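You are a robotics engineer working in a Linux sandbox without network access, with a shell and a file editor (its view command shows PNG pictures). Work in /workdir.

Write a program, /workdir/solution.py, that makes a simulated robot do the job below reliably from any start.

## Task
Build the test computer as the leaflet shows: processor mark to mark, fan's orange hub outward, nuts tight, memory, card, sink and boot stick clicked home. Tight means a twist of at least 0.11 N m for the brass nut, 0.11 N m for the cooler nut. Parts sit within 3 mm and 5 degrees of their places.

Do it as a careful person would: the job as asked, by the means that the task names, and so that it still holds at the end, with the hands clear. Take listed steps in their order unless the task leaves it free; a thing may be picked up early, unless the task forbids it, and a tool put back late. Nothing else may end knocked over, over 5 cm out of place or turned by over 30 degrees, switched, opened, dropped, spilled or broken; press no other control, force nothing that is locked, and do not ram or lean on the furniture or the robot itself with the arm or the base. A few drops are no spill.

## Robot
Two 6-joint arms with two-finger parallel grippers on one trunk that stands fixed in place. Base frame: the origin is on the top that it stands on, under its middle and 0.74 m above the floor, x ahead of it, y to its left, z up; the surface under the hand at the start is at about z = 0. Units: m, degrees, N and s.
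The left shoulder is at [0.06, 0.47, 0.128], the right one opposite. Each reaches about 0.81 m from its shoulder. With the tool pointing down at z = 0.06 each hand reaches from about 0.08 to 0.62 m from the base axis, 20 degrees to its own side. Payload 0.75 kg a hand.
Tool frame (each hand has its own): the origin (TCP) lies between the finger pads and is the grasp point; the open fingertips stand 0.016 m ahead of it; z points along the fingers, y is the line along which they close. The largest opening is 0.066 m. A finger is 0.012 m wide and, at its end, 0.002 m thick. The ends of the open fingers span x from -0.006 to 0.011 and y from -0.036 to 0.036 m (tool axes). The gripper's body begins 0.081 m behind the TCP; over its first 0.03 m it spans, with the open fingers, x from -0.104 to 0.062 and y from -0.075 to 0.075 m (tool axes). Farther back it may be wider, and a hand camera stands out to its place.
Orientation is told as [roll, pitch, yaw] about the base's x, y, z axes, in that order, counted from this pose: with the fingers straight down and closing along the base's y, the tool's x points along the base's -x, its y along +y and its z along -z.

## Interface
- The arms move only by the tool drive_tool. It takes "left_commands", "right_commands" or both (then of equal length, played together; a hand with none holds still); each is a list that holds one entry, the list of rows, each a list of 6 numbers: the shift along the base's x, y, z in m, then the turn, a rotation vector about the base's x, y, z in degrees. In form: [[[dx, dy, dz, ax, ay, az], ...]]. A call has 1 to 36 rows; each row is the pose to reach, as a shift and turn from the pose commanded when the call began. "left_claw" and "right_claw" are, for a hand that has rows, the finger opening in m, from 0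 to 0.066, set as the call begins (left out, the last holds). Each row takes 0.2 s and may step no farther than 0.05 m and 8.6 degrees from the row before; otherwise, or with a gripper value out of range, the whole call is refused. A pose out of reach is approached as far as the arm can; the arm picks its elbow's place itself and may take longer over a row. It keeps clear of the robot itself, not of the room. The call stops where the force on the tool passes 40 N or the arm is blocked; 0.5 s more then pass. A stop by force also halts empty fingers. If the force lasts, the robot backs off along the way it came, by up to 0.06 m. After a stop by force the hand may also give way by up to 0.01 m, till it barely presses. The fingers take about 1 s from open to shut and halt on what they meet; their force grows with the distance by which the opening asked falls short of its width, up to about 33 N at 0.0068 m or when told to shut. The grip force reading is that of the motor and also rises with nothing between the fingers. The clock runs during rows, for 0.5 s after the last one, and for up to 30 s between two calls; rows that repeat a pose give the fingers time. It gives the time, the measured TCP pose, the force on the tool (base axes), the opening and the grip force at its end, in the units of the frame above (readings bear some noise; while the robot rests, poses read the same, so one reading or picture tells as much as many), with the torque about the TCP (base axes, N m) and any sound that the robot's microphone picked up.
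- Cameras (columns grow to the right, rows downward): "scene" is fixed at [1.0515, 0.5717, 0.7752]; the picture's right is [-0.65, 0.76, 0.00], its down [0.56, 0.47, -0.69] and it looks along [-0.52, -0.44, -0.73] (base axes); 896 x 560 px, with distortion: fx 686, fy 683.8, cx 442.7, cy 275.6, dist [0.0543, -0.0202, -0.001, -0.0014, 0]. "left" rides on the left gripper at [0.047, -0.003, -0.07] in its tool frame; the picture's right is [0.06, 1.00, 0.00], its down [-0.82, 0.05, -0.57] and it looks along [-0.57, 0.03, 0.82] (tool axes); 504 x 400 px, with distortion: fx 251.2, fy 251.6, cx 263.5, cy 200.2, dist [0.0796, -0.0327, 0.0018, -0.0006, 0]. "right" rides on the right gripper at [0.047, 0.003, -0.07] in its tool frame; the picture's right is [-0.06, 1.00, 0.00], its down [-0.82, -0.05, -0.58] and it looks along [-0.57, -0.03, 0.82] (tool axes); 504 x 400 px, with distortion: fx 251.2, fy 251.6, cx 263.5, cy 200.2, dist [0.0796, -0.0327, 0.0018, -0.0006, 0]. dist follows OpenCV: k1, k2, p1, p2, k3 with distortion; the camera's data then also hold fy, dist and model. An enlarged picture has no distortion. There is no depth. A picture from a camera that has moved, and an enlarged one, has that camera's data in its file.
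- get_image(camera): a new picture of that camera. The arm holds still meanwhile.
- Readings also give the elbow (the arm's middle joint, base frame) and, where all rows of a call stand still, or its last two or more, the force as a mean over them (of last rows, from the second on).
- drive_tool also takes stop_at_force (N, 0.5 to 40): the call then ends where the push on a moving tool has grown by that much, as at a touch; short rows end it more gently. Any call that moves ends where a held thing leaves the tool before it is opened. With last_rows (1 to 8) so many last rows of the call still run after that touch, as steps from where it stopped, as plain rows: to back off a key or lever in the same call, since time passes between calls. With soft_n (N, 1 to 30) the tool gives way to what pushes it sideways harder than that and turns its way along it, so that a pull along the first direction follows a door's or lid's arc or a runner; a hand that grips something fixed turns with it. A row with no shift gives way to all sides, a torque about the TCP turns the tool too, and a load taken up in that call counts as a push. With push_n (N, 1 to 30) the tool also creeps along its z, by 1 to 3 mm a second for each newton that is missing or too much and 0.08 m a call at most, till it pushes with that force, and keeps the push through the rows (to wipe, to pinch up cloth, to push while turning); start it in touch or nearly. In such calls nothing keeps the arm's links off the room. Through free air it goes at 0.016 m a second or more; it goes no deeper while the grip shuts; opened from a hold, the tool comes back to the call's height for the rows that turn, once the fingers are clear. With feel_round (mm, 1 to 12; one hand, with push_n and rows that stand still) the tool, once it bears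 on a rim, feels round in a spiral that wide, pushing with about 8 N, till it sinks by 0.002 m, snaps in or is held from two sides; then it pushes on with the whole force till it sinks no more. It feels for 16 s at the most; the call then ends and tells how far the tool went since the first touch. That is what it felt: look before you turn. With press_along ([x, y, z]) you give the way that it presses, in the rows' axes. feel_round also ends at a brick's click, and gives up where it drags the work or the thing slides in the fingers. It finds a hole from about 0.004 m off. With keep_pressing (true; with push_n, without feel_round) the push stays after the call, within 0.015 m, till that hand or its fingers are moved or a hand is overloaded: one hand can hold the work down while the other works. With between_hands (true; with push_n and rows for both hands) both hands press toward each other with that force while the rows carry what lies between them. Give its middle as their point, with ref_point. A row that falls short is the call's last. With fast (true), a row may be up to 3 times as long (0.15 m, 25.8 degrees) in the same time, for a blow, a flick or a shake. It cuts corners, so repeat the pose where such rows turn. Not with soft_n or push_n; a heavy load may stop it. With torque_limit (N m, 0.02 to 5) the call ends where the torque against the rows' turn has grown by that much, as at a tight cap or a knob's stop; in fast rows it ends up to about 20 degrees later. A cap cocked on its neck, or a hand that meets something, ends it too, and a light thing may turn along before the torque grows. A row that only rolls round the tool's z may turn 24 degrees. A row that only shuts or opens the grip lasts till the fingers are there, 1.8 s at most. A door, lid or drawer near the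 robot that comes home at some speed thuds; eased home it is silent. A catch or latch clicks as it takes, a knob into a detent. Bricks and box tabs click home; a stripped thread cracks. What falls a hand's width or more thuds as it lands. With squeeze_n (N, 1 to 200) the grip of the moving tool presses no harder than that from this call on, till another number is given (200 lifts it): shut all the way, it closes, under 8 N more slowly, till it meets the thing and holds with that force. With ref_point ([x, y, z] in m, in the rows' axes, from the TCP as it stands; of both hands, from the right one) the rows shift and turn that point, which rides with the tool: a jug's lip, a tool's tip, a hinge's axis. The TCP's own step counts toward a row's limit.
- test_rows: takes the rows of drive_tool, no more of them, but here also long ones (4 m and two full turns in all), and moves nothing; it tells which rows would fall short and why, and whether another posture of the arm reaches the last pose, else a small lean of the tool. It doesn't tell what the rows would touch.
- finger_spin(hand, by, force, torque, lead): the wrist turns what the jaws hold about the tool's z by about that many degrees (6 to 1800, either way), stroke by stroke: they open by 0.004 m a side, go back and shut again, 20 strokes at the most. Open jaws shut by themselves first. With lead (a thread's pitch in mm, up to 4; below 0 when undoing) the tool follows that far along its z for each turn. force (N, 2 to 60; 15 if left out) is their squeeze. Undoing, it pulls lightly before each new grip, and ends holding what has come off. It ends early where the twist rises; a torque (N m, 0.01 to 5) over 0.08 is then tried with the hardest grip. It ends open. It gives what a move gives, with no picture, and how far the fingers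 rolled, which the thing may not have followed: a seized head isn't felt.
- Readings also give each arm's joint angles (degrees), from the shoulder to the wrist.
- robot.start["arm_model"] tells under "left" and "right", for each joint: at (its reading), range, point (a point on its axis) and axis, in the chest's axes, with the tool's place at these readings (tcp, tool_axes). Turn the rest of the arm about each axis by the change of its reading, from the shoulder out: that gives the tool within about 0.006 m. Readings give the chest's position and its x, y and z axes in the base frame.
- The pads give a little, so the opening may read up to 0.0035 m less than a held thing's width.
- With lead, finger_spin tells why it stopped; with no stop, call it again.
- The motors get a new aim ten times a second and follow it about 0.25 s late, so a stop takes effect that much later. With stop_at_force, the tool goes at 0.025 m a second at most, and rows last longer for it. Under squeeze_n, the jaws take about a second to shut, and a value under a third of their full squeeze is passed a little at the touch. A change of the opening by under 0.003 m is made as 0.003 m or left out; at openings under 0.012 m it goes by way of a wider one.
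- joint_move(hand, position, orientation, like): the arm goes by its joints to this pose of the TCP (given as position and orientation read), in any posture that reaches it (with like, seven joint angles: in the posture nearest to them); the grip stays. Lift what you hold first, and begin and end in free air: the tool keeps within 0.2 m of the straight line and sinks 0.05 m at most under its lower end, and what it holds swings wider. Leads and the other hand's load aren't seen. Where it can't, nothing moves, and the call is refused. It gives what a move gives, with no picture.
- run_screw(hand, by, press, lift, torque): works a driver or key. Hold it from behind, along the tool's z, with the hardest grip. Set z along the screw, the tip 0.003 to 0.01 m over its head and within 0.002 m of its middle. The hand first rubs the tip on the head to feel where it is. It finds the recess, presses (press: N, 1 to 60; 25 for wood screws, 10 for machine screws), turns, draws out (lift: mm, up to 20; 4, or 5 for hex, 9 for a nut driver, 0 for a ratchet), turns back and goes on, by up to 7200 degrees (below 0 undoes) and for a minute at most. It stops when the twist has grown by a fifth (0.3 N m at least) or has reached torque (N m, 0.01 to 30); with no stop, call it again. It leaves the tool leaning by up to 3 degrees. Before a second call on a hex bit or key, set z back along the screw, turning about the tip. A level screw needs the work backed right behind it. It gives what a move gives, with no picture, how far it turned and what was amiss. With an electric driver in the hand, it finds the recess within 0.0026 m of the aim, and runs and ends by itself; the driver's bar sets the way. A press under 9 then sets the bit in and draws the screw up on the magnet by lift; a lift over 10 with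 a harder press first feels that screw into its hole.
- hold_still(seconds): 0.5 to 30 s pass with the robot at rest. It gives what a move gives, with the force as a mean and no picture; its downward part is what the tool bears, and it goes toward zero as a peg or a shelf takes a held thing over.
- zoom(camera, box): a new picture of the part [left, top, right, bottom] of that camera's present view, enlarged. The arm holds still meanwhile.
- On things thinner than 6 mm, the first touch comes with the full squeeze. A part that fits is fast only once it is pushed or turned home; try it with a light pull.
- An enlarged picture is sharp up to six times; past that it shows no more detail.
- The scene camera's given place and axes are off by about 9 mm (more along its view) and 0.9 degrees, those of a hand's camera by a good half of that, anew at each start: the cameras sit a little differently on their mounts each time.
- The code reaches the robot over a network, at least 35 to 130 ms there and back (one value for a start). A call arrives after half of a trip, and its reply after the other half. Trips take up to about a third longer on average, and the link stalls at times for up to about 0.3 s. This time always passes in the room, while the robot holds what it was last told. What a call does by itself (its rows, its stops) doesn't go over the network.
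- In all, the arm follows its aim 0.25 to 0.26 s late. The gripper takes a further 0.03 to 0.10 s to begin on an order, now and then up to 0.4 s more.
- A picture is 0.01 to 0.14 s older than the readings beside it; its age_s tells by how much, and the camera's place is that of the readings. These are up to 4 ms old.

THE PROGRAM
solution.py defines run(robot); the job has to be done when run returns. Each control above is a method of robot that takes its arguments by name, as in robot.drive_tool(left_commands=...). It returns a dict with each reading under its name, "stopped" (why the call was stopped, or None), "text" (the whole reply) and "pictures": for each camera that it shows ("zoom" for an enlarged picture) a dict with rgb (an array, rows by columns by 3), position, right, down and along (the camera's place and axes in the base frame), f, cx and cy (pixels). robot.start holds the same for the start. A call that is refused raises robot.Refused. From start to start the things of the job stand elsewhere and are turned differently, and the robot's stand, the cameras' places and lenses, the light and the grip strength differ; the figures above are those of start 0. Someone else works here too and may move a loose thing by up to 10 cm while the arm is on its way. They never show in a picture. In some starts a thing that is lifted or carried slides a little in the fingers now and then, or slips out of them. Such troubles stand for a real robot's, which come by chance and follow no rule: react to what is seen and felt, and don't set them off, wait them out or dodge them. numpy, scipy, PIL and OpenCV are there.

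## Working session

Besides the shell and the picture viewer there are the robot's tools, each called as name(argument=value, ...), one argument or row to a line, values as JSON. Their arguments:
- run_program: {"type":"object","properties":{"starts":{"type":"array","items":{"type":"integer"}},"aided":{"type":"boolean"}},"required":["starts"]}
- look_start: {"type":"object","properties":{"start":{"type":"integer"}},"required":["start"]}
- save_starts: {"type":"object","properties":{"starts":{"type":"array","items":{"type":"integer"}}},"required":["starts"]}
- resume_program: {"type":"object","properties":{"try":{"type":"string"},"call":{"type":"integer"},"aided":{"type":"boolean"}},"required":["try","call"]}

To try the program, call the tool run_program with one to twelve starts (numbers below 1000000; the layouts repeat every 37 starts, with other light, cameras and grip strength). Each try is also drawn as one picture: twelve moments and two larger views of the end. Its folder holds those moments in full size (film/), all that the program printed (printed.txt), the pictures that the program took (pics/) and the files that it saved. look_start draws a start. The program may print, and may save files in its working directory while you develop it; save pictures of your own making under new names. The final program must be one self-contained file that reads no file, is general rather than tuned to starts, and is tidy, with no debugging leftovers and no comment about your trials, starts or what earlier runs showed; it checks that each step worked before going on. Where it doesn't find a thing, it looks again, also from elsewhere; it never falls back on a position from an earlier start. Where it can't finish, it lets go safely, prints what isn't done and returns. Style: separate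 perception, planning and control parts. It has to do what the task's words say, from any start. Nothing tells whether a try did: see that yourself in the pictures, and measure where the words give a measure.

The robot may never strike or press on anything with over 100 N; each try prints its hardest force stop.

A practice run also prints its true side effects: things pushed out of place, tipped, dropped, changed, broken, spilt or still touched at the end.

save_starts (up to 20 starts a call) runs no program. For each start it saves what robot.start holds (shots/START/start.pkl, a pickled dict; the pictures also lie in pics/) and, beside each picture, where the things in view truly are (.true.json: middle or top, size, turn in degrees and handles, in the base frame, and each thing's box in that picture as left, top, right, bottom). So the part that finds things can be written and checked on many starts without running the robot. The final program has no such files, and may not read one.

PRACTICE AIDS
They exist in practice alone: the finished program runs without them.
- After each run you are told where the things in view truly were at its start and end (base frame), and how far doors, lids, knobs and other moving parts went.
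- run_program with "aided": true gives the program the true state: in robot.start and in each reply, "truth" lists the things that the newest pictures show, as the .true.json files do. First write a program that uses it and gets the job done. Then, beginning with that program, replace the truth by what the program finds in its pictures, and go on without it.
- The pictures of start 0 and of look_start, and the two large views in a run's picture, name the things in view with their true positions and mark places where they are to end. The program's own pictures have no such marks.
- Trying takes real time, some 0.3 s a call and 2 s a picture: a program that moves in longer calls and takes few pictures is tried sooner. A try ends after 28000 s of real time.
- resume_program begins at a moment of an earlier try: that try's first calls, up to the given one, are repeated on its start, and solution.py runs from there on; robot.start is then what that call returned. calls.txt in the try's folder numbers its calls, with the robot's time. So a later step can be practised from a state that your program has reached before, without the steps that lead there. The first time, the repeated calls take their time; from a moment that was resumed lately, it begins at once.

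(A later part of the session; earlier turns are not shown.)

```bash
cd /workdir; cat src/e_estimate.py src/f_eyes.py
```

```text
# ======================================================================================
# Perception: one joint estimate of where the arms, the cameras and the things truly are
# ======================================================================================


class Node:
    """A pose relative to a parent. Its error is a shift and a turn in its own axes."""

    def __init__(self, parent, local):
        self.parent, self.local, self.errors = parent, local, None

    @property
    def pose(self):
        return self.local if self.parent is None else self.parent.pose @ self.local

    def lineage(self):
        return [self] + (self.parent.lineage() if self.parent else [])

    def effect(self, centre):
        """The shift at centre and the turn that each of its six errors causes."""
        place = self.pose
        axes = place[:3, :3]
        return np.block([[axes, np.cross(axes.T, centre - place[:3, 3]).T], [np.zeros((3, 3)), axes]])

    def correct(self, step):
        self.local = self.local @ pose(rot(step[3:]), step[:3])


class Linkage(Node):
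    """An arm from the shoulder to the tool. Its errors are the offsets of the joints' readings."""

    def __init__(self, parent):
        super().__init__(parent, at())
        self.joints, self.offsets = np.zeros(6), np.zeros(6)

    def effect(self, centre):
        base = self.parent.pose
        return np.kron(np.eye(2), base[:3, :3]) @ self.posture.jacobian(carry(inverse(base), centre))

    def correct(self, step):
        self.offsets = self.offsets + step
        self.place(self.joints)

    def place(self, joints):
        self.joints, self.posture = joints, posture(joints + self.offsets)
        self.local = self.posture.tool


class Thing(Node):
    def __init__(self, name, shape, parent, local, kind=None):
        super().__init__(parent, local)
        self.name, self.shape, self.kind = name, shape, kind
        self.known, self.moved = True, False

    @property
    def body(self):
        return self.shape, self.pose

    @property
    def middle(self):
        return carry(self.pose, (self.shape.low + self.shape.high) / 2)


class Estimate:
    """A Kalman filter over the errors of a tree of nodes."""

    def __init__(self):
        self.nodes, self.covariance = [], np.zeros((0, 0))

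    def add(self, node, doubt):
        node.errors = slice(len(self.covariance), len(self.covariance) + 6)
        self.nodes.append(node)
        self.covariance = np.pad(self.covariance, (0, 6))
        self.loosen(node, doubt)
        return node

    def loosen(self, node, doubt):
        self.covariance[node.errors, node.errors] += doubt

    def fade(self, node, share):
        self.covariance[node.errors] *= share
        self.covariance[:, node.errors] *= share

    def attach(self, node, parent, local, doubt):
        node.parent, node.local = parent, local
        self.fade(node, 0)
        self.loosen(node, doubt)

    def rows(self, node, reference, centre):
        rows = np.zeros((6, len(self.covariance)))
        for sign, end in ((1, node), (-1, reference)):
            for link in end.lineage():
                rows[:, link.errors] += sign * link.effect(centre)
        return rows

    def doubt(self, node, reference, centre):
        """The covariance of one node's pose as seen from another."""
        rows = self.rows(node, reference, centre)
        return rows @ self.covariance @ rows.T + spread(0.02, 0.01)

    def update(self, node, reference, found):
        """Take in a fit of node that was made, under the present doubt, in pictures from reference."""
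        rows = self.rows(node, reference, found.centre)
        cross = self.covariance @ rows.T
        prior = rows @ cross + spread(0.02, 0.01)
        information = np.linalg.solve(np.eye(6) + found.information @ spread(0.1, 0.06), found.information)
        errors = cross @ np.linalg.solve(prior, found.step)
        self.covariance -= cross @ np.linalg.solve(np.eye(6) + information @ prior, information) @ cross.T
        self.covariance = (self.covariance + self.covariance.T) / 2
        for each in self.nodes:
            each.correct(errors[each.errors])


def restated(doubt, axes, centre=np.zeros(3)):
    """A covariance about centre and along axes, both given in a node's frame, as one of the node's errors."""
    change = np.block([[axes, np.cross(axes.T, -centre).T], [np.zeros((3, 3)), axes]])
    return change @ doubt @ change.T


class Arm:
    """What is believed about one arm, its hand and its camera."""
    WOBBLE = spread(0.7, 0.15)

    def __init__(self, name, estimate, stand, start):
        self.name, self.estimate, self.side = name, estimate, SIDES[name]
        self.nominal = shift(SHOULDER * [1, self.side, 1])
        self.shoulder = estimate.add(Node(stand, self.nominal), spread((3, 3, 1.5), (0.2, 0.2, 0.1)))
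        self.linkage = estimate.add(Linkage(self.shoulder), np.diag(np.radians([1.2, 0.5, 0.6, 3, 1.3, 2.7]) ** 2))
        self.tool = estimate.add(Node(self.linkage, at()), self.WOBBLE)
        mount = inverse(read_tool(start, name)) @ camera_pose(start["pictures"][name])
        self.camera = estimate.add(Node(self.tool, mount), spread((4, 4, 6.5), 0.4))
        self.opening = WIDEST
        self.read(start)

    @property
    def joints(self):
        return self.linkage.joints

    def read(self, reply):
        """Take in new readings. What the joint offsets don't explain changes as the arm moves."""
        joints = read_joints(reply, self.name)
        travel = np.linalg.norm(joints - self.joints)
        if travel > 0.01 * DEG:
            share = np.exp(-travel / (40 * DEG))
            self.estimate.fade(self.tool, share)
            self.estimate.loosen(self.tool, (1 - share ** 2) * self.WOBBLE + spread(0.1, 0.03))
            self.tool.local = between(at(), self.tool.local, share)
        self.linkage.place(joints)
        self.opening = reply[self.name + "_opening"]

    def joints_for(self, tools):
        """The joint readings at which the tool truly has these poses, and the arm's stretch there."""
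        joints, stretch = solve(inverse(self.shoulder.pose) @ tools @ inverse(self.tool.local))
        return joints - self.linkage.offsets, stretch

    def links_at(self, joints):
        base = self.shoulder.pose
        upper, fore, tool = posture(joints + self.linkage.offsets).links
        return base @ upper, base @ fore, base @ tool @ self.tool.local

    def bodies(self, lens=True):
        *links, tool = self.links_at(self.joints)
        return hand_bodies(tool, self.opening, lens) + list(zip(LINKS, links))


def finger_bodies(shapes, tool, opening):
    return [(shape, tool @ shift(Y * side * opening / 2)) for side, shape in shapes.items()]


def hand_bodies(tool, opening, lens=True):
    """The two blades first, then the bulkier pieces of a hand."""
    fingers = finger_bodies(BLADES, tool, opening) + finger_bodies(KNUCKLES, tool, opening)
    return fingers + [(PALM, tool)] + [(LENS, tool)] * lens


class World:
    """The arms, the scene camera and the kit. The trays' place on the table is the frame of reference."""
    RESTING = spread((0.5, 0.5, 0.15), (0.4, 0.4, 0.7))

    def __init__(self, start):
        self.estimate = estimate = Estimate()
        self.table = estimate.add(Thing("trays", trays(), None, at()), spread(0, 0))
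        self.stand = estimate.add(Node(self.table, at(-470)), spread((70, 70, 3), (0.2, 0.2, 2)))
        self.scene = estimate.add(Node(self.stand, camera_pose(start["pictures"]["scene"])), spread(9, 0.7))
        self.arms = {name: Arm(name, estimate, self.stand, start) for name in SIDES}
        self.things = [self.table]
        self.leaflet = self._add("leaflet", leaflet(), at())
        self.frame = self._add("frame", frame(), at(), doubt=spread((1, 1, 0.1), (0.05, 0.05, 0.4)))
        self.board = self._part("main board", BOARD, at(67, -320, 19.6))
        self.brass_nuts = [self._part("brass nut", BRASS_NUT, at(x, y, 4)) for x, y in ((145, 222), (145, 259), (-72, 279))]
        self.cooler_nuts = [self._part("cooler nut", COOLER_NUT, at(145, y, 4)) for y in (333, 370)]
        self.coin = self._part("coin cell", COIN, at(147, 412, 4))
        self.sink = self._part("chipset sink", SINK, at(90, 300, 4))
        self.processor = self._part("processor", PROCESSOR, at(83, 235, 12))
        self.contact_frame = self._part("contact frame", CONTACT_FRAME, at(7, 240, 12))
        self.cooler = self._part("tower cooler", COOLER, at(-90, 375, 4))
        self.fan = self._part("fan", FAN, at(-90, 235, 4))
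        self.memory = [self._part("memory stick", MEMORY, at(45, y, 4) @ pose(rot(X * -1.85 * DEG))) for y in (380, 418)]
        self.card = self._part("video card", CARD, at(-113, -340, 4))
        self.boot_stick = self._part("boot stick", BOOT_STICK, at(90, 348, 4))
        self.drives = [self._part("slim drive", DRIVE, at(10, y, 4)) for y in (300, 340)]

    def _add(self, name, shape, place, kind=None, doubt=RESTING):
        self.things.append(self.estimate.add(Thing(name, shape, self.table, place, kind), doubt))
        return self.things[-1]

    def _part(self, name, kind, place):
        return self._add(name, kind.shape, place, kind)

    def other(self, arm):
        return next(each for each in self.arms.values() if each is not arm)

    def family(self, root):
        """A node's things: itself and all that rides on it."""
        return [thing for thing in self.things if thing.known and root in thing.lineage()]

    def bodies(self, without=()):
        return [thing.body for thing in self.things if thing.known and thing not in without]


@dataclass(eq=False)
class Seat:
    """Where a part is to end, relative to the thing that takes it."""
    base: Thing
    local: np.ndarray

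    @property
    def pose(self):
        return self.base.pose @ self.local
# ======================================================================================
# Perception: taking pictures and finding the things in them
# ======================================================================================


class Eyes:
    """Takes pictures and lets them correct the estimate."""

    def __init__(self, robot, world):
        self.robot, self.world, self.estimate = robot, world, world.estimate
        self.plain = {name: View(picture) for name, picture in robot.start["pictures"].items()}

    def view(self, name, points=None, closest=6.0):
        """A picture from the scene camera or a hand's, enlarged on some points if they are given."""
        camera = self.world.scene if name == "scene" else self.world.arms[name].camera
        plain = self.plain[name]
        size, middle = plain.size, plain.size / 2
        if points is not None:
            plain.pose = camera.pose
            pixels = plain.project(points)[0]
            size = plain.size * np.clip(1.1 * (np.ptp(pixels, axis=0) / plain.size).max(), 1 / closest, 1)
            middle = np.clip((pixels.min(axis=0) + pixels.max(axis=0)) / 2, size / 2, plain.size - size / 2)
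        box = np.round(np.r_[middle - size / 2, middle + size / 2]).astype(int).tolist()
        return View(self.robot.zoom(camera=name, box=box)["pictures"]["zoom"], camera)

    def occluders(self, view, things):
        bodies = self.world.bodies(things)
        for arm in self.world.arms.values():
            own = view.camera is arm.camera
            bodies += hand_bodies(arm.tool.pose, arm.opening)[:4] if own else arm.bodies()
        return bodies

    def match(self, view, root, things, effort=1):
        view.pose = view.camera.pose
        trace = tracer(view, [thing.body for thing in things], self.occluders(view, things))
        points = trace(at(), 8, 100).points
        centre = points.mean(axis=0) if len(points) else root.pose[:3, 3]
        return fit(view, trace, centre, self.estimate.doubt(root, view.camera, centre), effort)

    def measure(self, view, root, things=None, slack=None, effort=1, least=0.45):
        """Fit things that hang together with root, which may have moved by slack. Tells whether they were seen."""
        things = self.world.family(root) if things is None else things
        if slack is not None:
            self.estimate.loosen(root, slack)
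        found = self.match(view, root, things, effort)
        seen = found.count >= 25 and found.support >= least and found.surprise < 7
        note("measure", view, root, things, found, seen)
        if seen:
            self.estimate.update(root, view.camera, found)
        elif slack is not None:
            self.estimate.loosen(root, -slack)
        view.pose = view.camera.pose
        return seen

    def measure_fingers(self, view, arm, effort=1):
        """Learn where the camera sits on the hand from the fingers in its picture."""
        view.pose, centre = arm.camera.pose, arm.tool.pose[:3, 3]
        found = fit(view, finger_tracer(view, arm.tool.pose, arm.opening), centre,
                    self.estimate.doubt(arm.tool, arm.camera, centre), effort)
        note("fingers", view, arm.tool, [], found, found.support > 0.6)
        if found.support > 0.6:
            found.information /= 4
            self.estimate.update(arm.tool, arm.camera, found)
        return found.support > 0.6

    def fixtures(self, without=()):
        """The trays and what stands untouched in their holders."""
        world = self.world
        loose = world.brass_nuts + world.cooler_nuts + [world.leaflet] + list(without)
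        return [world.table] + [thing for thing in world.things[1:]
                                if thing.known and thing.parent is world.table and thing not in loose and not thing.moved]
```

```bash
cd /workdir; cat src/g_planning.py src/h_control.py; cat dev/feas.py
```

```text
# ======================================================================================
# Planning: which hand takes a part how, and by which way the arm goes
# ======================================================================================

COMFORTABLE_STRETCH, USABLE_STRETCH = 0.55, 0.597


def skin(bodies, step=1):
    return np.concatenate([carry(place, shape.skin[::step]) for shape, place in bodies])


def posture_cost(arm, tools):
    """How awkward tool poses are for an arm; infinite where it can't take them."""
    joints, stretch = arm.joints_for(tools)
    cost = (np.maximum(stretch - COMFORTABLE_STRETCH, 0) / 0.035) ** 2 + 0.5 * (joints[..., 3] / (90 * DEG)) ** 2
    cost += (np.maximum(38 * DEG - joints[..., 4], 0) / (12 * DEG)) ** 2 + 0.3 * (joints[..., 5] / (150 * DEG)) ** 4
    return np.where((stretch < USABLE_STRETCH) & ((joints > JOINT_LOW) & (joints < JOINT_HIGH)).all(axis=-1), cost, np.inf)


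def lean_cost(tools):
    """Hands and cameras that look straight down work best."""
    sight = 0.82 * tools[..., 2, 2] - 0.57 * tools[..., 2, 0]
    lean, slant = (np.arccos(np.clip(-cosine, -1, 1)) for cosine in (tools[..., 2, 2], sight))
    return (lean / (30 * DEG)) ** 2 + 0.5 * (slant / (60 * DEG)) ** 2


def closeness_cost(bodies, obstacles, least, ample):
    free = gap(skin(bodies), obstacles, ample)
    return np.inf if free < least else 2 * ((ample - free) / (ample - least)) ** 2


def hand_cost(tool, opening, obstacles):
    """How cramped a hand is among obstacles; infinite where it touches one."""
    bodies = hand_bodies(tool, opening)
    cost = closeness_cost(bodies[2:], obstacles, 2 * MM, 12 * MM)
    return cost if cost == np.inf else cost + 0.5 * closeness_cost(bodies[:2], obstacles, 0.3 * MM, 2.5 * MM)


def opened(width, margin):
    return min(width + 2 * margin, WIDEST)


@dataclass
class Stance:
    """An arm with a grasp on a part that stands at a place."""
    arm: Arm
    grasp: np.ndarray
    width: float
    place: np.ndarray
    cost: float

    @property
    def tool(self):
        return self.place @ self.grasp


class Access:
    """What each grasp of a part costs one arm, at the best of some places and through some moves from there."""

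    def __init__(self, arm, kind, places, moves, obstacles, margin):
        self.arm, self.kind, self.grasps, self.places = arm, kind, kind.grasps, places
        self.obstacles, self.margin, self.known = obstacles, margin, {}
        self.tools = np.array([[move(place) @ self.grasps.tools for move in moves] for place in places])
        self.rough = posture_cost(arm, self.tools).max(axis=1) + lean_cost(self.tools[:, 0])
        self.least = self.rough.min(axis=0)

    def _crowding(self, place, index):
        tools = self.tools[place, :, index]
        key = fingerprint(tools[0])
            opening = opened(self.grasps.widths[index], self.margin)
            part = [(self.kind.shape, self.places[place])]
            cost = np.inf if gap(skin(hand_bodies(tools[0], opening)), part, MM) < MM else 0.0
            for tool in tools:
                cost = cost if cost == np.inf else max(cost, hand_cost(tool, opening, self.obstacles))
            if cost < np.inf:
                links = self.arm.links_at(self.arm.joints_for(tools[0])[0])
                cost += closeness_cost(list(zip(LINKS, links)), self.obstacles[1:], 10 * MM, 30 * MM)
            self.known[key] = cost

    def stance(self, index):
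        best, cost = 0, np.inf
        for place in np.argsort(self.rough[:, index]):
            if self.rough[place, index] >= cost:
                break
            total = self.rough[place, index] + self._crowding(place, index)
            if total < cost:
                best, cost = place, total
        return Stance(self.arm, self.grasps.tools[index], self.grasps.widths[index], self.places[best], cost)

    def ranked(self, count, patience=250):
        """The cheapest stances, each with its grasp's own cost added."""
        found = []
        for index in np.argsort(self.least + self.grasps.costs)[:patience]:
            bound = self.least[index] + self.grasps.costs[index]
            if bound == np.inf or (len(found) >= count and bound >= found[count - 1].cost):
                break
            stance = self.stance(index)
            stance.cost += self.grasps.costs[index]
            if stance.cost < np.inf:
                found = sorted(found + [stance], key=lambda each: each.cost)
        return found[:count]


@dataclass
class Leg:
    """One hand takes a part and brings it somewhere."""
    take: Stance
    leave: Stance

    @property
    def cost(self):
        return self.take.cost + self.leave.cost


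def cheapest_leg(take, leave, limit=np.inf, patience=250):
    """The best grasp that serves at both ends, or None."""
    bounds = take.least + leave.least + take.grasps.costs
    best = None
    for index in np.argsort(bounds)[:patience]:
        if bounds[index] >= limit:
            break
        end = leave.stance(index)
        end.cost += take.grasps.costs[index]
        if end.cost + take.least[index] < limit:
            leg = Leg(take.stance(index), end)
            if leg.cost < limit:
                best, limit = leg, leg.cost
    return best


def raised(height):
    return lambda place: shift(Z * height) @ place


def twisted(angle):
    return lambda place: turn_about(Z * angle, place[:3, 3]) @ place


def line(arm, start, end, step=15 * MM):
    """Joint angles along a straight line of the tool, without its start."""
    move, turn = difference(start, end)
    count = int(max(np.linalg.norm(move) / step, np.linalg.norm(turn) / (5 * DEG))) + 1
    tools = np.array([between(start, end, (index + 1) / count) for index in range(count)])
    return list(np.clip(arm.joints_for(tools)[0], JOINT_LOW - 4 * DEG, JOINT_HIGH + 4 * DEG))


def stride(start, end):
    """A length for the way between two sets of joint angles, in which turns of the tool count too."""
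    move, turn = difference(posture(start).tool, posture(end).tool)
    return max(np.linalg.norm(move), 0.32 * np.linalg.norm(turn), 0.2 * np.abs(end - start).max())


def paced(waypoints, longest, shortest):
    """Points along a path in joint space, closer together near its ends, with their distance from the nearer end."""
    fine = [waypoints[0]]
    for start, end in zip(waypoints, waypoints[1:]):
        count = int(np.abs(end - start).max() / (8 * DEG)) + 1
        fine += [start + (end - start) * (index + 1) / count for index in range(count)]
    marks = np.cumsum([0] + [stride(start, end) + 1e-9 for start, end in zip(fine, fine[1:])])
    spots = [0.0]
    while spots[-1] < marks[-1]:
        spots.append(spots[-1] + min(longest, shortest + 0.6 * spots[-1], shortest + 0.4 * (marks[-1] - spots[-1])))
    spots = np.array(spots[1:]) * marks[-1] / spots[-1]
    return np.array([np.interp(spots, marks, column) for column in np.transpose(fine)]).T, np.minimum(spots, marks[-1] - spots)


class Router:
    """Finds a way for one arm and its load past the things and the other arm."""
    MARGIN = 14 * MM

    def __init__(self, world, arm, opening):
        load = world.family(arm.tool)
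        self.arm = arm
        self.obstacles = world.bodies(load) + world.other(arm).bodies()
        carried = [(thing.shape, inverse(arm.tool.pose) @ thing.pose) for thing in load]
        self.points = np.concatenate([skin(hand_bodies(at(), opening), 3)] + [
            carry(place, shape.skin[::len(shape.skin) // 700 + 1]) for shape, place in carried])

    def room(self, joints):
        *links, tool = self.arm.links_at(joints)
        return min(gap(carry(tool, self.points), self.obstacles, self.MARGIN),
                   gap(skin(zip(LINKS, links), 4), self.obstacles[1:], self.MARGIN))

    def shortfall(self, waypoints, least, enough):
        """By how much the path comes too close to something; near its ends it may be as close as they are."""
        worst = 0.0
        for joints, distance in zip(*paced(waypoints, 22 * MM, 8 * MM)):
            worst = max(worst, min(self.MARGIN - MM, least - 1.5 * MM + 0.08 * distance) - self.room(joints))
            if worst > enough:
                break
        return worst

    def ways(self, start, end):
        arm = self.arm
        first, last = arm.links_at(start)[2], arm.links_at(end)[2]
        yield [start, end]
        for height in (0.09, 0.14, 0.19, 0.25, 0.32, 0.39):
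            up, over = (shift(Z * max(height - tool[2, 3], 0)) @ tool for tool in (first, last))
            rise, fall = line(arm, first, up, 0.03), line(arm, over, last, 0.03)[:-1] + [end]
            top = line(arm, over, over)
            yield [start] + rise + top + fall
            if height > 0.2:
                middle = np.r_[(start[0] + end[0]) / 2, arm.joints_for(rest_pose(arm, 0.45, height))[0][1:]]
                yield [start] + rise + [middle] + top + fall

    def way(self, start, end):
        """The first of some ever higher ways that is free, or else the least cramped, and its shortfall."""
        least = min(self.room(start), self.room(end))
        best, worst = None, np.inf
        for waypoints in self.ways(start, end):
            shortfall = self.shortfall(waypoints, least, worst if worst < np.inf else 0.02)
            if shortfall < worst:
                best, worst = waypoints, shortfall
            if worst == 0:
                break
        return best, worst


def rest_pose(arm, reach=0.22, height=0.27):
    """The hand in front of its shoulder, out of the other's way and out of the scene camera's sight lines."""
    return arm.shoulder.pose @ pose(rot(Y * -12 * DEG) @ DOWN, [reach, 0.03 * arm.side, height - SHOULDER[2]])


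def lookout(world, arm, point, distance, bearing=None):
    """A tool pose from which the arm's camera sees a point past the fingers, if need be from a given side; or None."""
    sight = unit(arm.camera.local[:3, :3] @ [0, -0.33, 1])
    tools, costs = [], []
    for heading, slant, roll in product(np.arange(-180, 180, 30), (0, 20, 40), np.arange(-180, 180, 30)):
        along = rot(Z * heading * DEG) @ rot(Y * -slant * DEG) @ -Z
        turn = np.cross(sight, along)
        axes = rot(along * roll * DEG) @ rot(unit(turn) * np.arccos(sight @ along))
        tools.append(pose(axes, point - distance * along - axes @ arm.camera.local[:3, 3]))
        costs.append((slant / 40) ** 2 if bearing is None else 12 * np.sum((along - bearing) ** 2))
    tools = np.array(tools)
    costs = np.array(costs) + posture_cost(arm, tools) + 0.3 * lean_cost(tools)
    costs += np.abs(arm.joints_for(tools)[0] - arm.joints).max(axis=1) / (120 * DEG)
    router = Router(world, arm, WIDEST)
    for index in np.argsort(costs)[:40]:
        if costs[index] < np.inf and router.room(arm.joints_for(tools[index])[0]) >= router.MARGIN:
            return tools[index]
    return None
# ======================================================================================
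# Control: moving the soft, sticky joints to where they are wanted
# ======================================================================================

SAG = np.radians([0, -0.115, -0.115, -0.8, -0.7, 0])
DEAD_BAND = np.radians([0.28, 0.33, 0.52, 0.15, 0.13, 0.3])
DEAD_BAND_PER_LOAD = np.radians([0, 0.035, 0, 0, 0, 0])
SCATTER = np.radians([0.1, 0.11, 0.13, 0.14, 0.14, 0.15])
STIFFNESS = np.array([100, 310, 350, 70, 80, 14])
JOINT_SETS = np.array(list(product((False, True), repeat=6)))
MOST_ROWS, LONGEST_ROW, WIDEST_TURN = 36, 0.049, 8.4 * DEG


class Trouble(Exception):
    """A step didn't work out."""


class Hand:
    """Drives one arm. It aims each joint past its goal by the joint's sag and friction, which it learns as it goes."""

    def __init__(self, robot, world, arm):
        self.robot, self.world, self.arm, self.name = robot, world, arm, arm.name
        self.learnt = np.zeros((6, 2))
        self.unsure = np.tile(np.diag(np.radians([0.15, 0.1]) ** 2), (6, 1, 1))
        self.reply, self.claw = robot.start, WIDEST
        self._lose_track()

    @property
    def tool(self):
        return self.arm.tool.pose

    @property
    def force(self):
        return self.world.stand.pose[:3, :3] @ self.reply[self.name + "_force"]

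    @property
    def torque(self):
        return self.world.stand.pose[:3, :3] @ self.reply[self.name + "_torque"]

    def lead(self, joints, heading):
        """How far the motors must aim past the joints to keep them there, or to move them on in the heading."""
        load = posture(joints).gravity()
        return SAG * load + self.learnt[:, 0] + heading * (DEAD_BAND + DEAD_BAND_PER_LOAD * np.abs(load) + self.learnt[:, 1])

    def _learn(self, aim, heading, drift):
        self.unsure += np.diag([drift, 0.02 * DEG]) ** 2
        miss = aim - self.arm.joints - self.lead(self.arm.joints, heading)
        for joint in np.flatnonzero((heading != 0) & (np.abs(miss) < 1.2 * DEG)):
            row = np.array([1, heading[joint]])
            cross = self.unsure[joint] @ row
            gain = cross / (row @ cross + SCATTER[joint] ** 2)
            self.learnt[joint] += gain * miss[joint]
            self.unsure[joint] -= np.outer(gain, cross)

    def _pose_for(self, aim):
        return self.arm.nominal @ posture(aim).tool

    def _lose_track(self):
        """After a call that moved the commanded pose by itself, guess it from the readings."""
        self.command, self.exact = self._pose_for(self.arm.joints + self.lead(self.arm.joints, 0)), False

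    def call(self, name, **arguments):
        self.reply = getattr(self.robot, name)(**arguments)
        for arm in self.world.arms.values():
            arm.read(self.reply)
        return self.reply

    def regain_track(self):
        """In free air, set the commanded pose outright."""
        command = self._pose_for(self.arm.joints + self.lead(self.arm.joints, 0))
        angles = Rotation.from_matrix(command[:3, :3] @ DOWN).as_euler("xyz", degrees=True)
        try:
            reply = self.call("joint_move", hand=self.name, position=command[:3, 3].tolist(), orientation=angles.tolist())
        except self.robot.Refused:
            return
        self.command, self.exact = command, not reply["stopped"]

    def play(self, commands, claw=None, **options):
        """Run through commanded poses, a row for each. Tells whether all of them were run."""
        rows = [self.command]
        for command in commands:
            start = rows[-1]
            move, turn = difference(start, command)
            count = int(max(np.linalg.norm(move) / LONGEST_ROW, np.linalg.norm(turn) / WIDEST_TURN)) + 1
            rows += [between(start, command, (index + 1) / count) for index in range(count)]
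        if claw is not None:
            options[self.name + "_claw"] = self.claw = float(np.clip(claw, 0, WIDEST))
        for first in range(1, len(rows), MOST_ROWS):
            batch = rows[first:first + MOST_ROWS]
            steps = [np.r_[move, turn / DEG].tolist() for move, turn in (difference(self.command, row) for row in batch)]
            reply = self.call("drive_tool", **{self.name + "_commands": [steps]}, **options)
            self.command = batch[-1]
            if reply["stopped"] or "out of reach" in reply["text"]:
                self._lose_track()
                return False
        return True

    def follow(self, waypoints, claw=None, longest=44 * MM, shortest=8 * MM, free=True, wait=0, **options):
        """Go along a path in joint space that begins where the arm is."""
        expected, commands = self.arm.joints, [self.command] * wait
        for joints in paced([self.arm.joints] + list(waypoints), longest, shortest)[0]:
            heading = np.sign(joints - expected) * (np.abs(joints - expected) > 0.06 * DEG)
            expected = np.where(heading != 0, joints, expected)
            aim = expected + self.lead(expected, heading)
            commands.append(self._pose_for(aim))
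        done = self.play(commands, claw, **options)
        if done and free:
            self._learn(aim, heading, 0.1 * DEG)
        return done

    def slide(self, target, claw=None, **options):
        """Move the tool along a straight line."""
        return self.follow(line(self.arm, self.tool, target), claw, **options)

    def travel(self, target, claw=None):
        """Bring the tool to a pose by a free way."""
        for _ in range(3):
            router = Router(self.world, self.arm, max(self.arm.opening, claw or 0))
            waypoints, shortfall = router.way(self.arm.joints, self.arm.joints_for(target)[0])
            if shortfall > router.MARGIN:
                raise Trouble(f"no free way for the {self.name} arm")
            if self.follow(waypoints[1:], claw):
                if not self.exact:
                    self.regain_track()
                return
            self.check_load()
        raise Trouble(f"the {self.name} arm is blocked")

    def check_load(self):
        pass

    def miss(self, target, focus):
        """The shift at focus and the turn that are left to the target."""
        change = target @ inverse(self.tool)
        return np.r_[carry(change, focus) - focus, rotvec(change)]

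    def nudge(self, target, focus, weights, push=None, rows=1, free=True):
        """A small step toward the target with as few joints as will do, since each joint that moves adds scatter.
        With push, a force at focus, the motors lean on as far as it takes to exert it there."""
        effect = self.arm.linkage.effect(focus)
        weighted, wanted = effect * weights[:, None], self.miss(target, focus) * weights
        columns = weighted[None] * JOINT_SETS[:, None]
        steps = np.linalg.solve(columns.transpose(0, 2, 1) @ columns + (0.02 ** 2) * np.eye(6),
                                (wanted @ columns)[..., None])[..., 0]
        costs = ((steps @ weighted.T - wanted) ** 2).sum(axis=1) + JOINT_SETS @ ((weighted * SCATTER) ** 2).sum(axis=0) / 2
        step = steps[costs[1:].argmin() + 1]
        strain = np.zeros(6) if push is None else effect[:3].T @ push / STIFFNESS
        heading = np.sign(step + strain) * ((step != 0) | (np.abs(strain) > 0.3 * DEG))
        aim = self.arm.joints + step + strain + self.lead(self.arm.joints + step, heading)
        end = self._pose_for(aim)
        done = self.play([between(self.command, end, (index + 1) / rows) for index in range(rows)])
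        if done and free and push is None:
            self._learn(aim, heading, 0.04 * DEG)
        return done

    def settle(self, target, focus, weights, tolerance, tries=6):
        """Nudge until the readings show the tool near enough to the target; tells the miss that is left."""
        for attempt in range(tries + 1):
            left = np.linalg.norm(self.miss(target, focus) * weights)
            if left < tolerance * (1 + 0.12 * attempt) or attempt == tries:
                return left
            self.nudge(target, focus, weights)

    def set_claw(self, opening, **options):
        self.play([self.command], opening, **options)
from src import *
def steps(w):
    F,B=w.frame,w.board
    return [('board',w.board,Seat(F,at(0,-42,25.6))),('nutA',w.brass_nuts[0],Seat(B,at(-80,-100,0))),('nutB',w.brass_nuts[1],Seat(B,at(82,100,0))),
     ('coin',w.coin,Seat(B,at(83,-5,2))),('sink',w.sink,Seat(B,at(79,45,1.15))),('cpu',w.processor,Seat(B,at(20,0,2.8))),('cf',w.contact_frame,Seat(B,at(20,0,0))),
     ('cooler',w.cooler,Seat(B,at(20,0,7.4))),('cn+',w.cooler_nuts[0],Seat(w.cooler,at(0,52,11))),('cn-',w.cooler_nuts[1],Seat(w.cooler,at(0,-52,11))),
     ('fan',w.fan,Seat(w.cooler,at(0,-33,27))),('mem2',w.memory[0],Seat(B,at(21,-86.2,1.5))),('mem0',w.memory[1],Seat(B,at(21,-104.2,1.5))),('card',w.card,Seat(B,at(-80,20,2))),
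     ('nutP',w.brass_nuts[2],Seat(F,at(-66,89,140))),('boot',w.boot_stick,Seat(B,at(83,-45.5,2))),('dr1',w.drives[0],Seat(F,at(55,115,14))),('dr2',w.drives[1],Seat(F,at(55,145,14)))]
def lean(s): return np.degrees(np.arccos(-s.tool[2,2]))
if __name__=='__main__':
  sx,sy=map(float,sys.argv[1:3])
  print(' '*12,' '.join(f'{n:>9}' for n,_,_ in steps(World(start(0)))))
  for fx,fy in ((500,40),(500,-20),(450,40),(450,-60),(400,40),(400,-60)):
    w=World(start(0)); w.stand.local=at(-fx,-fy); w.frame.local=at(sx,sy); out={'left':[],'right':[]}; t=time.time()
    for name,th,seat in steps(w):
        k=th.kind; obs=w.bodies([th]); isnut='n' in name[:2] and name!='fan'
        moves=[raised(k.let_go*MM),raised((k.depth+8)*MM)]+([twisted(-20*DEG),twisted(-45*DEG)] if isnut else [])
        for h,arm in w.arms.items():
            leave=Access(arm,k,[seat.pose@s for s in k.alike],moves,obs,2*MM); take=Access(arm,k,[th.pose],[raised(0),raised(.02)],obs,4*MM)
            leg=cheapest_leg(take,leave); r=leave.ranked(1)
            out[h].append(f'{"D%4.1f"%leg.cost if leg else "h%4.1f"%r[0].cost if r else "    -"}/{lean(leg.leave) if leg else lean(r[0]) if r else 0:2.0f} ')
        th.parent,th.local=seat.base,seat.local
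    for h in out: print(f'{fx} {fy:3} {h[0]}   ',' '.join(out[h]))
  print(time.time()-t)
```

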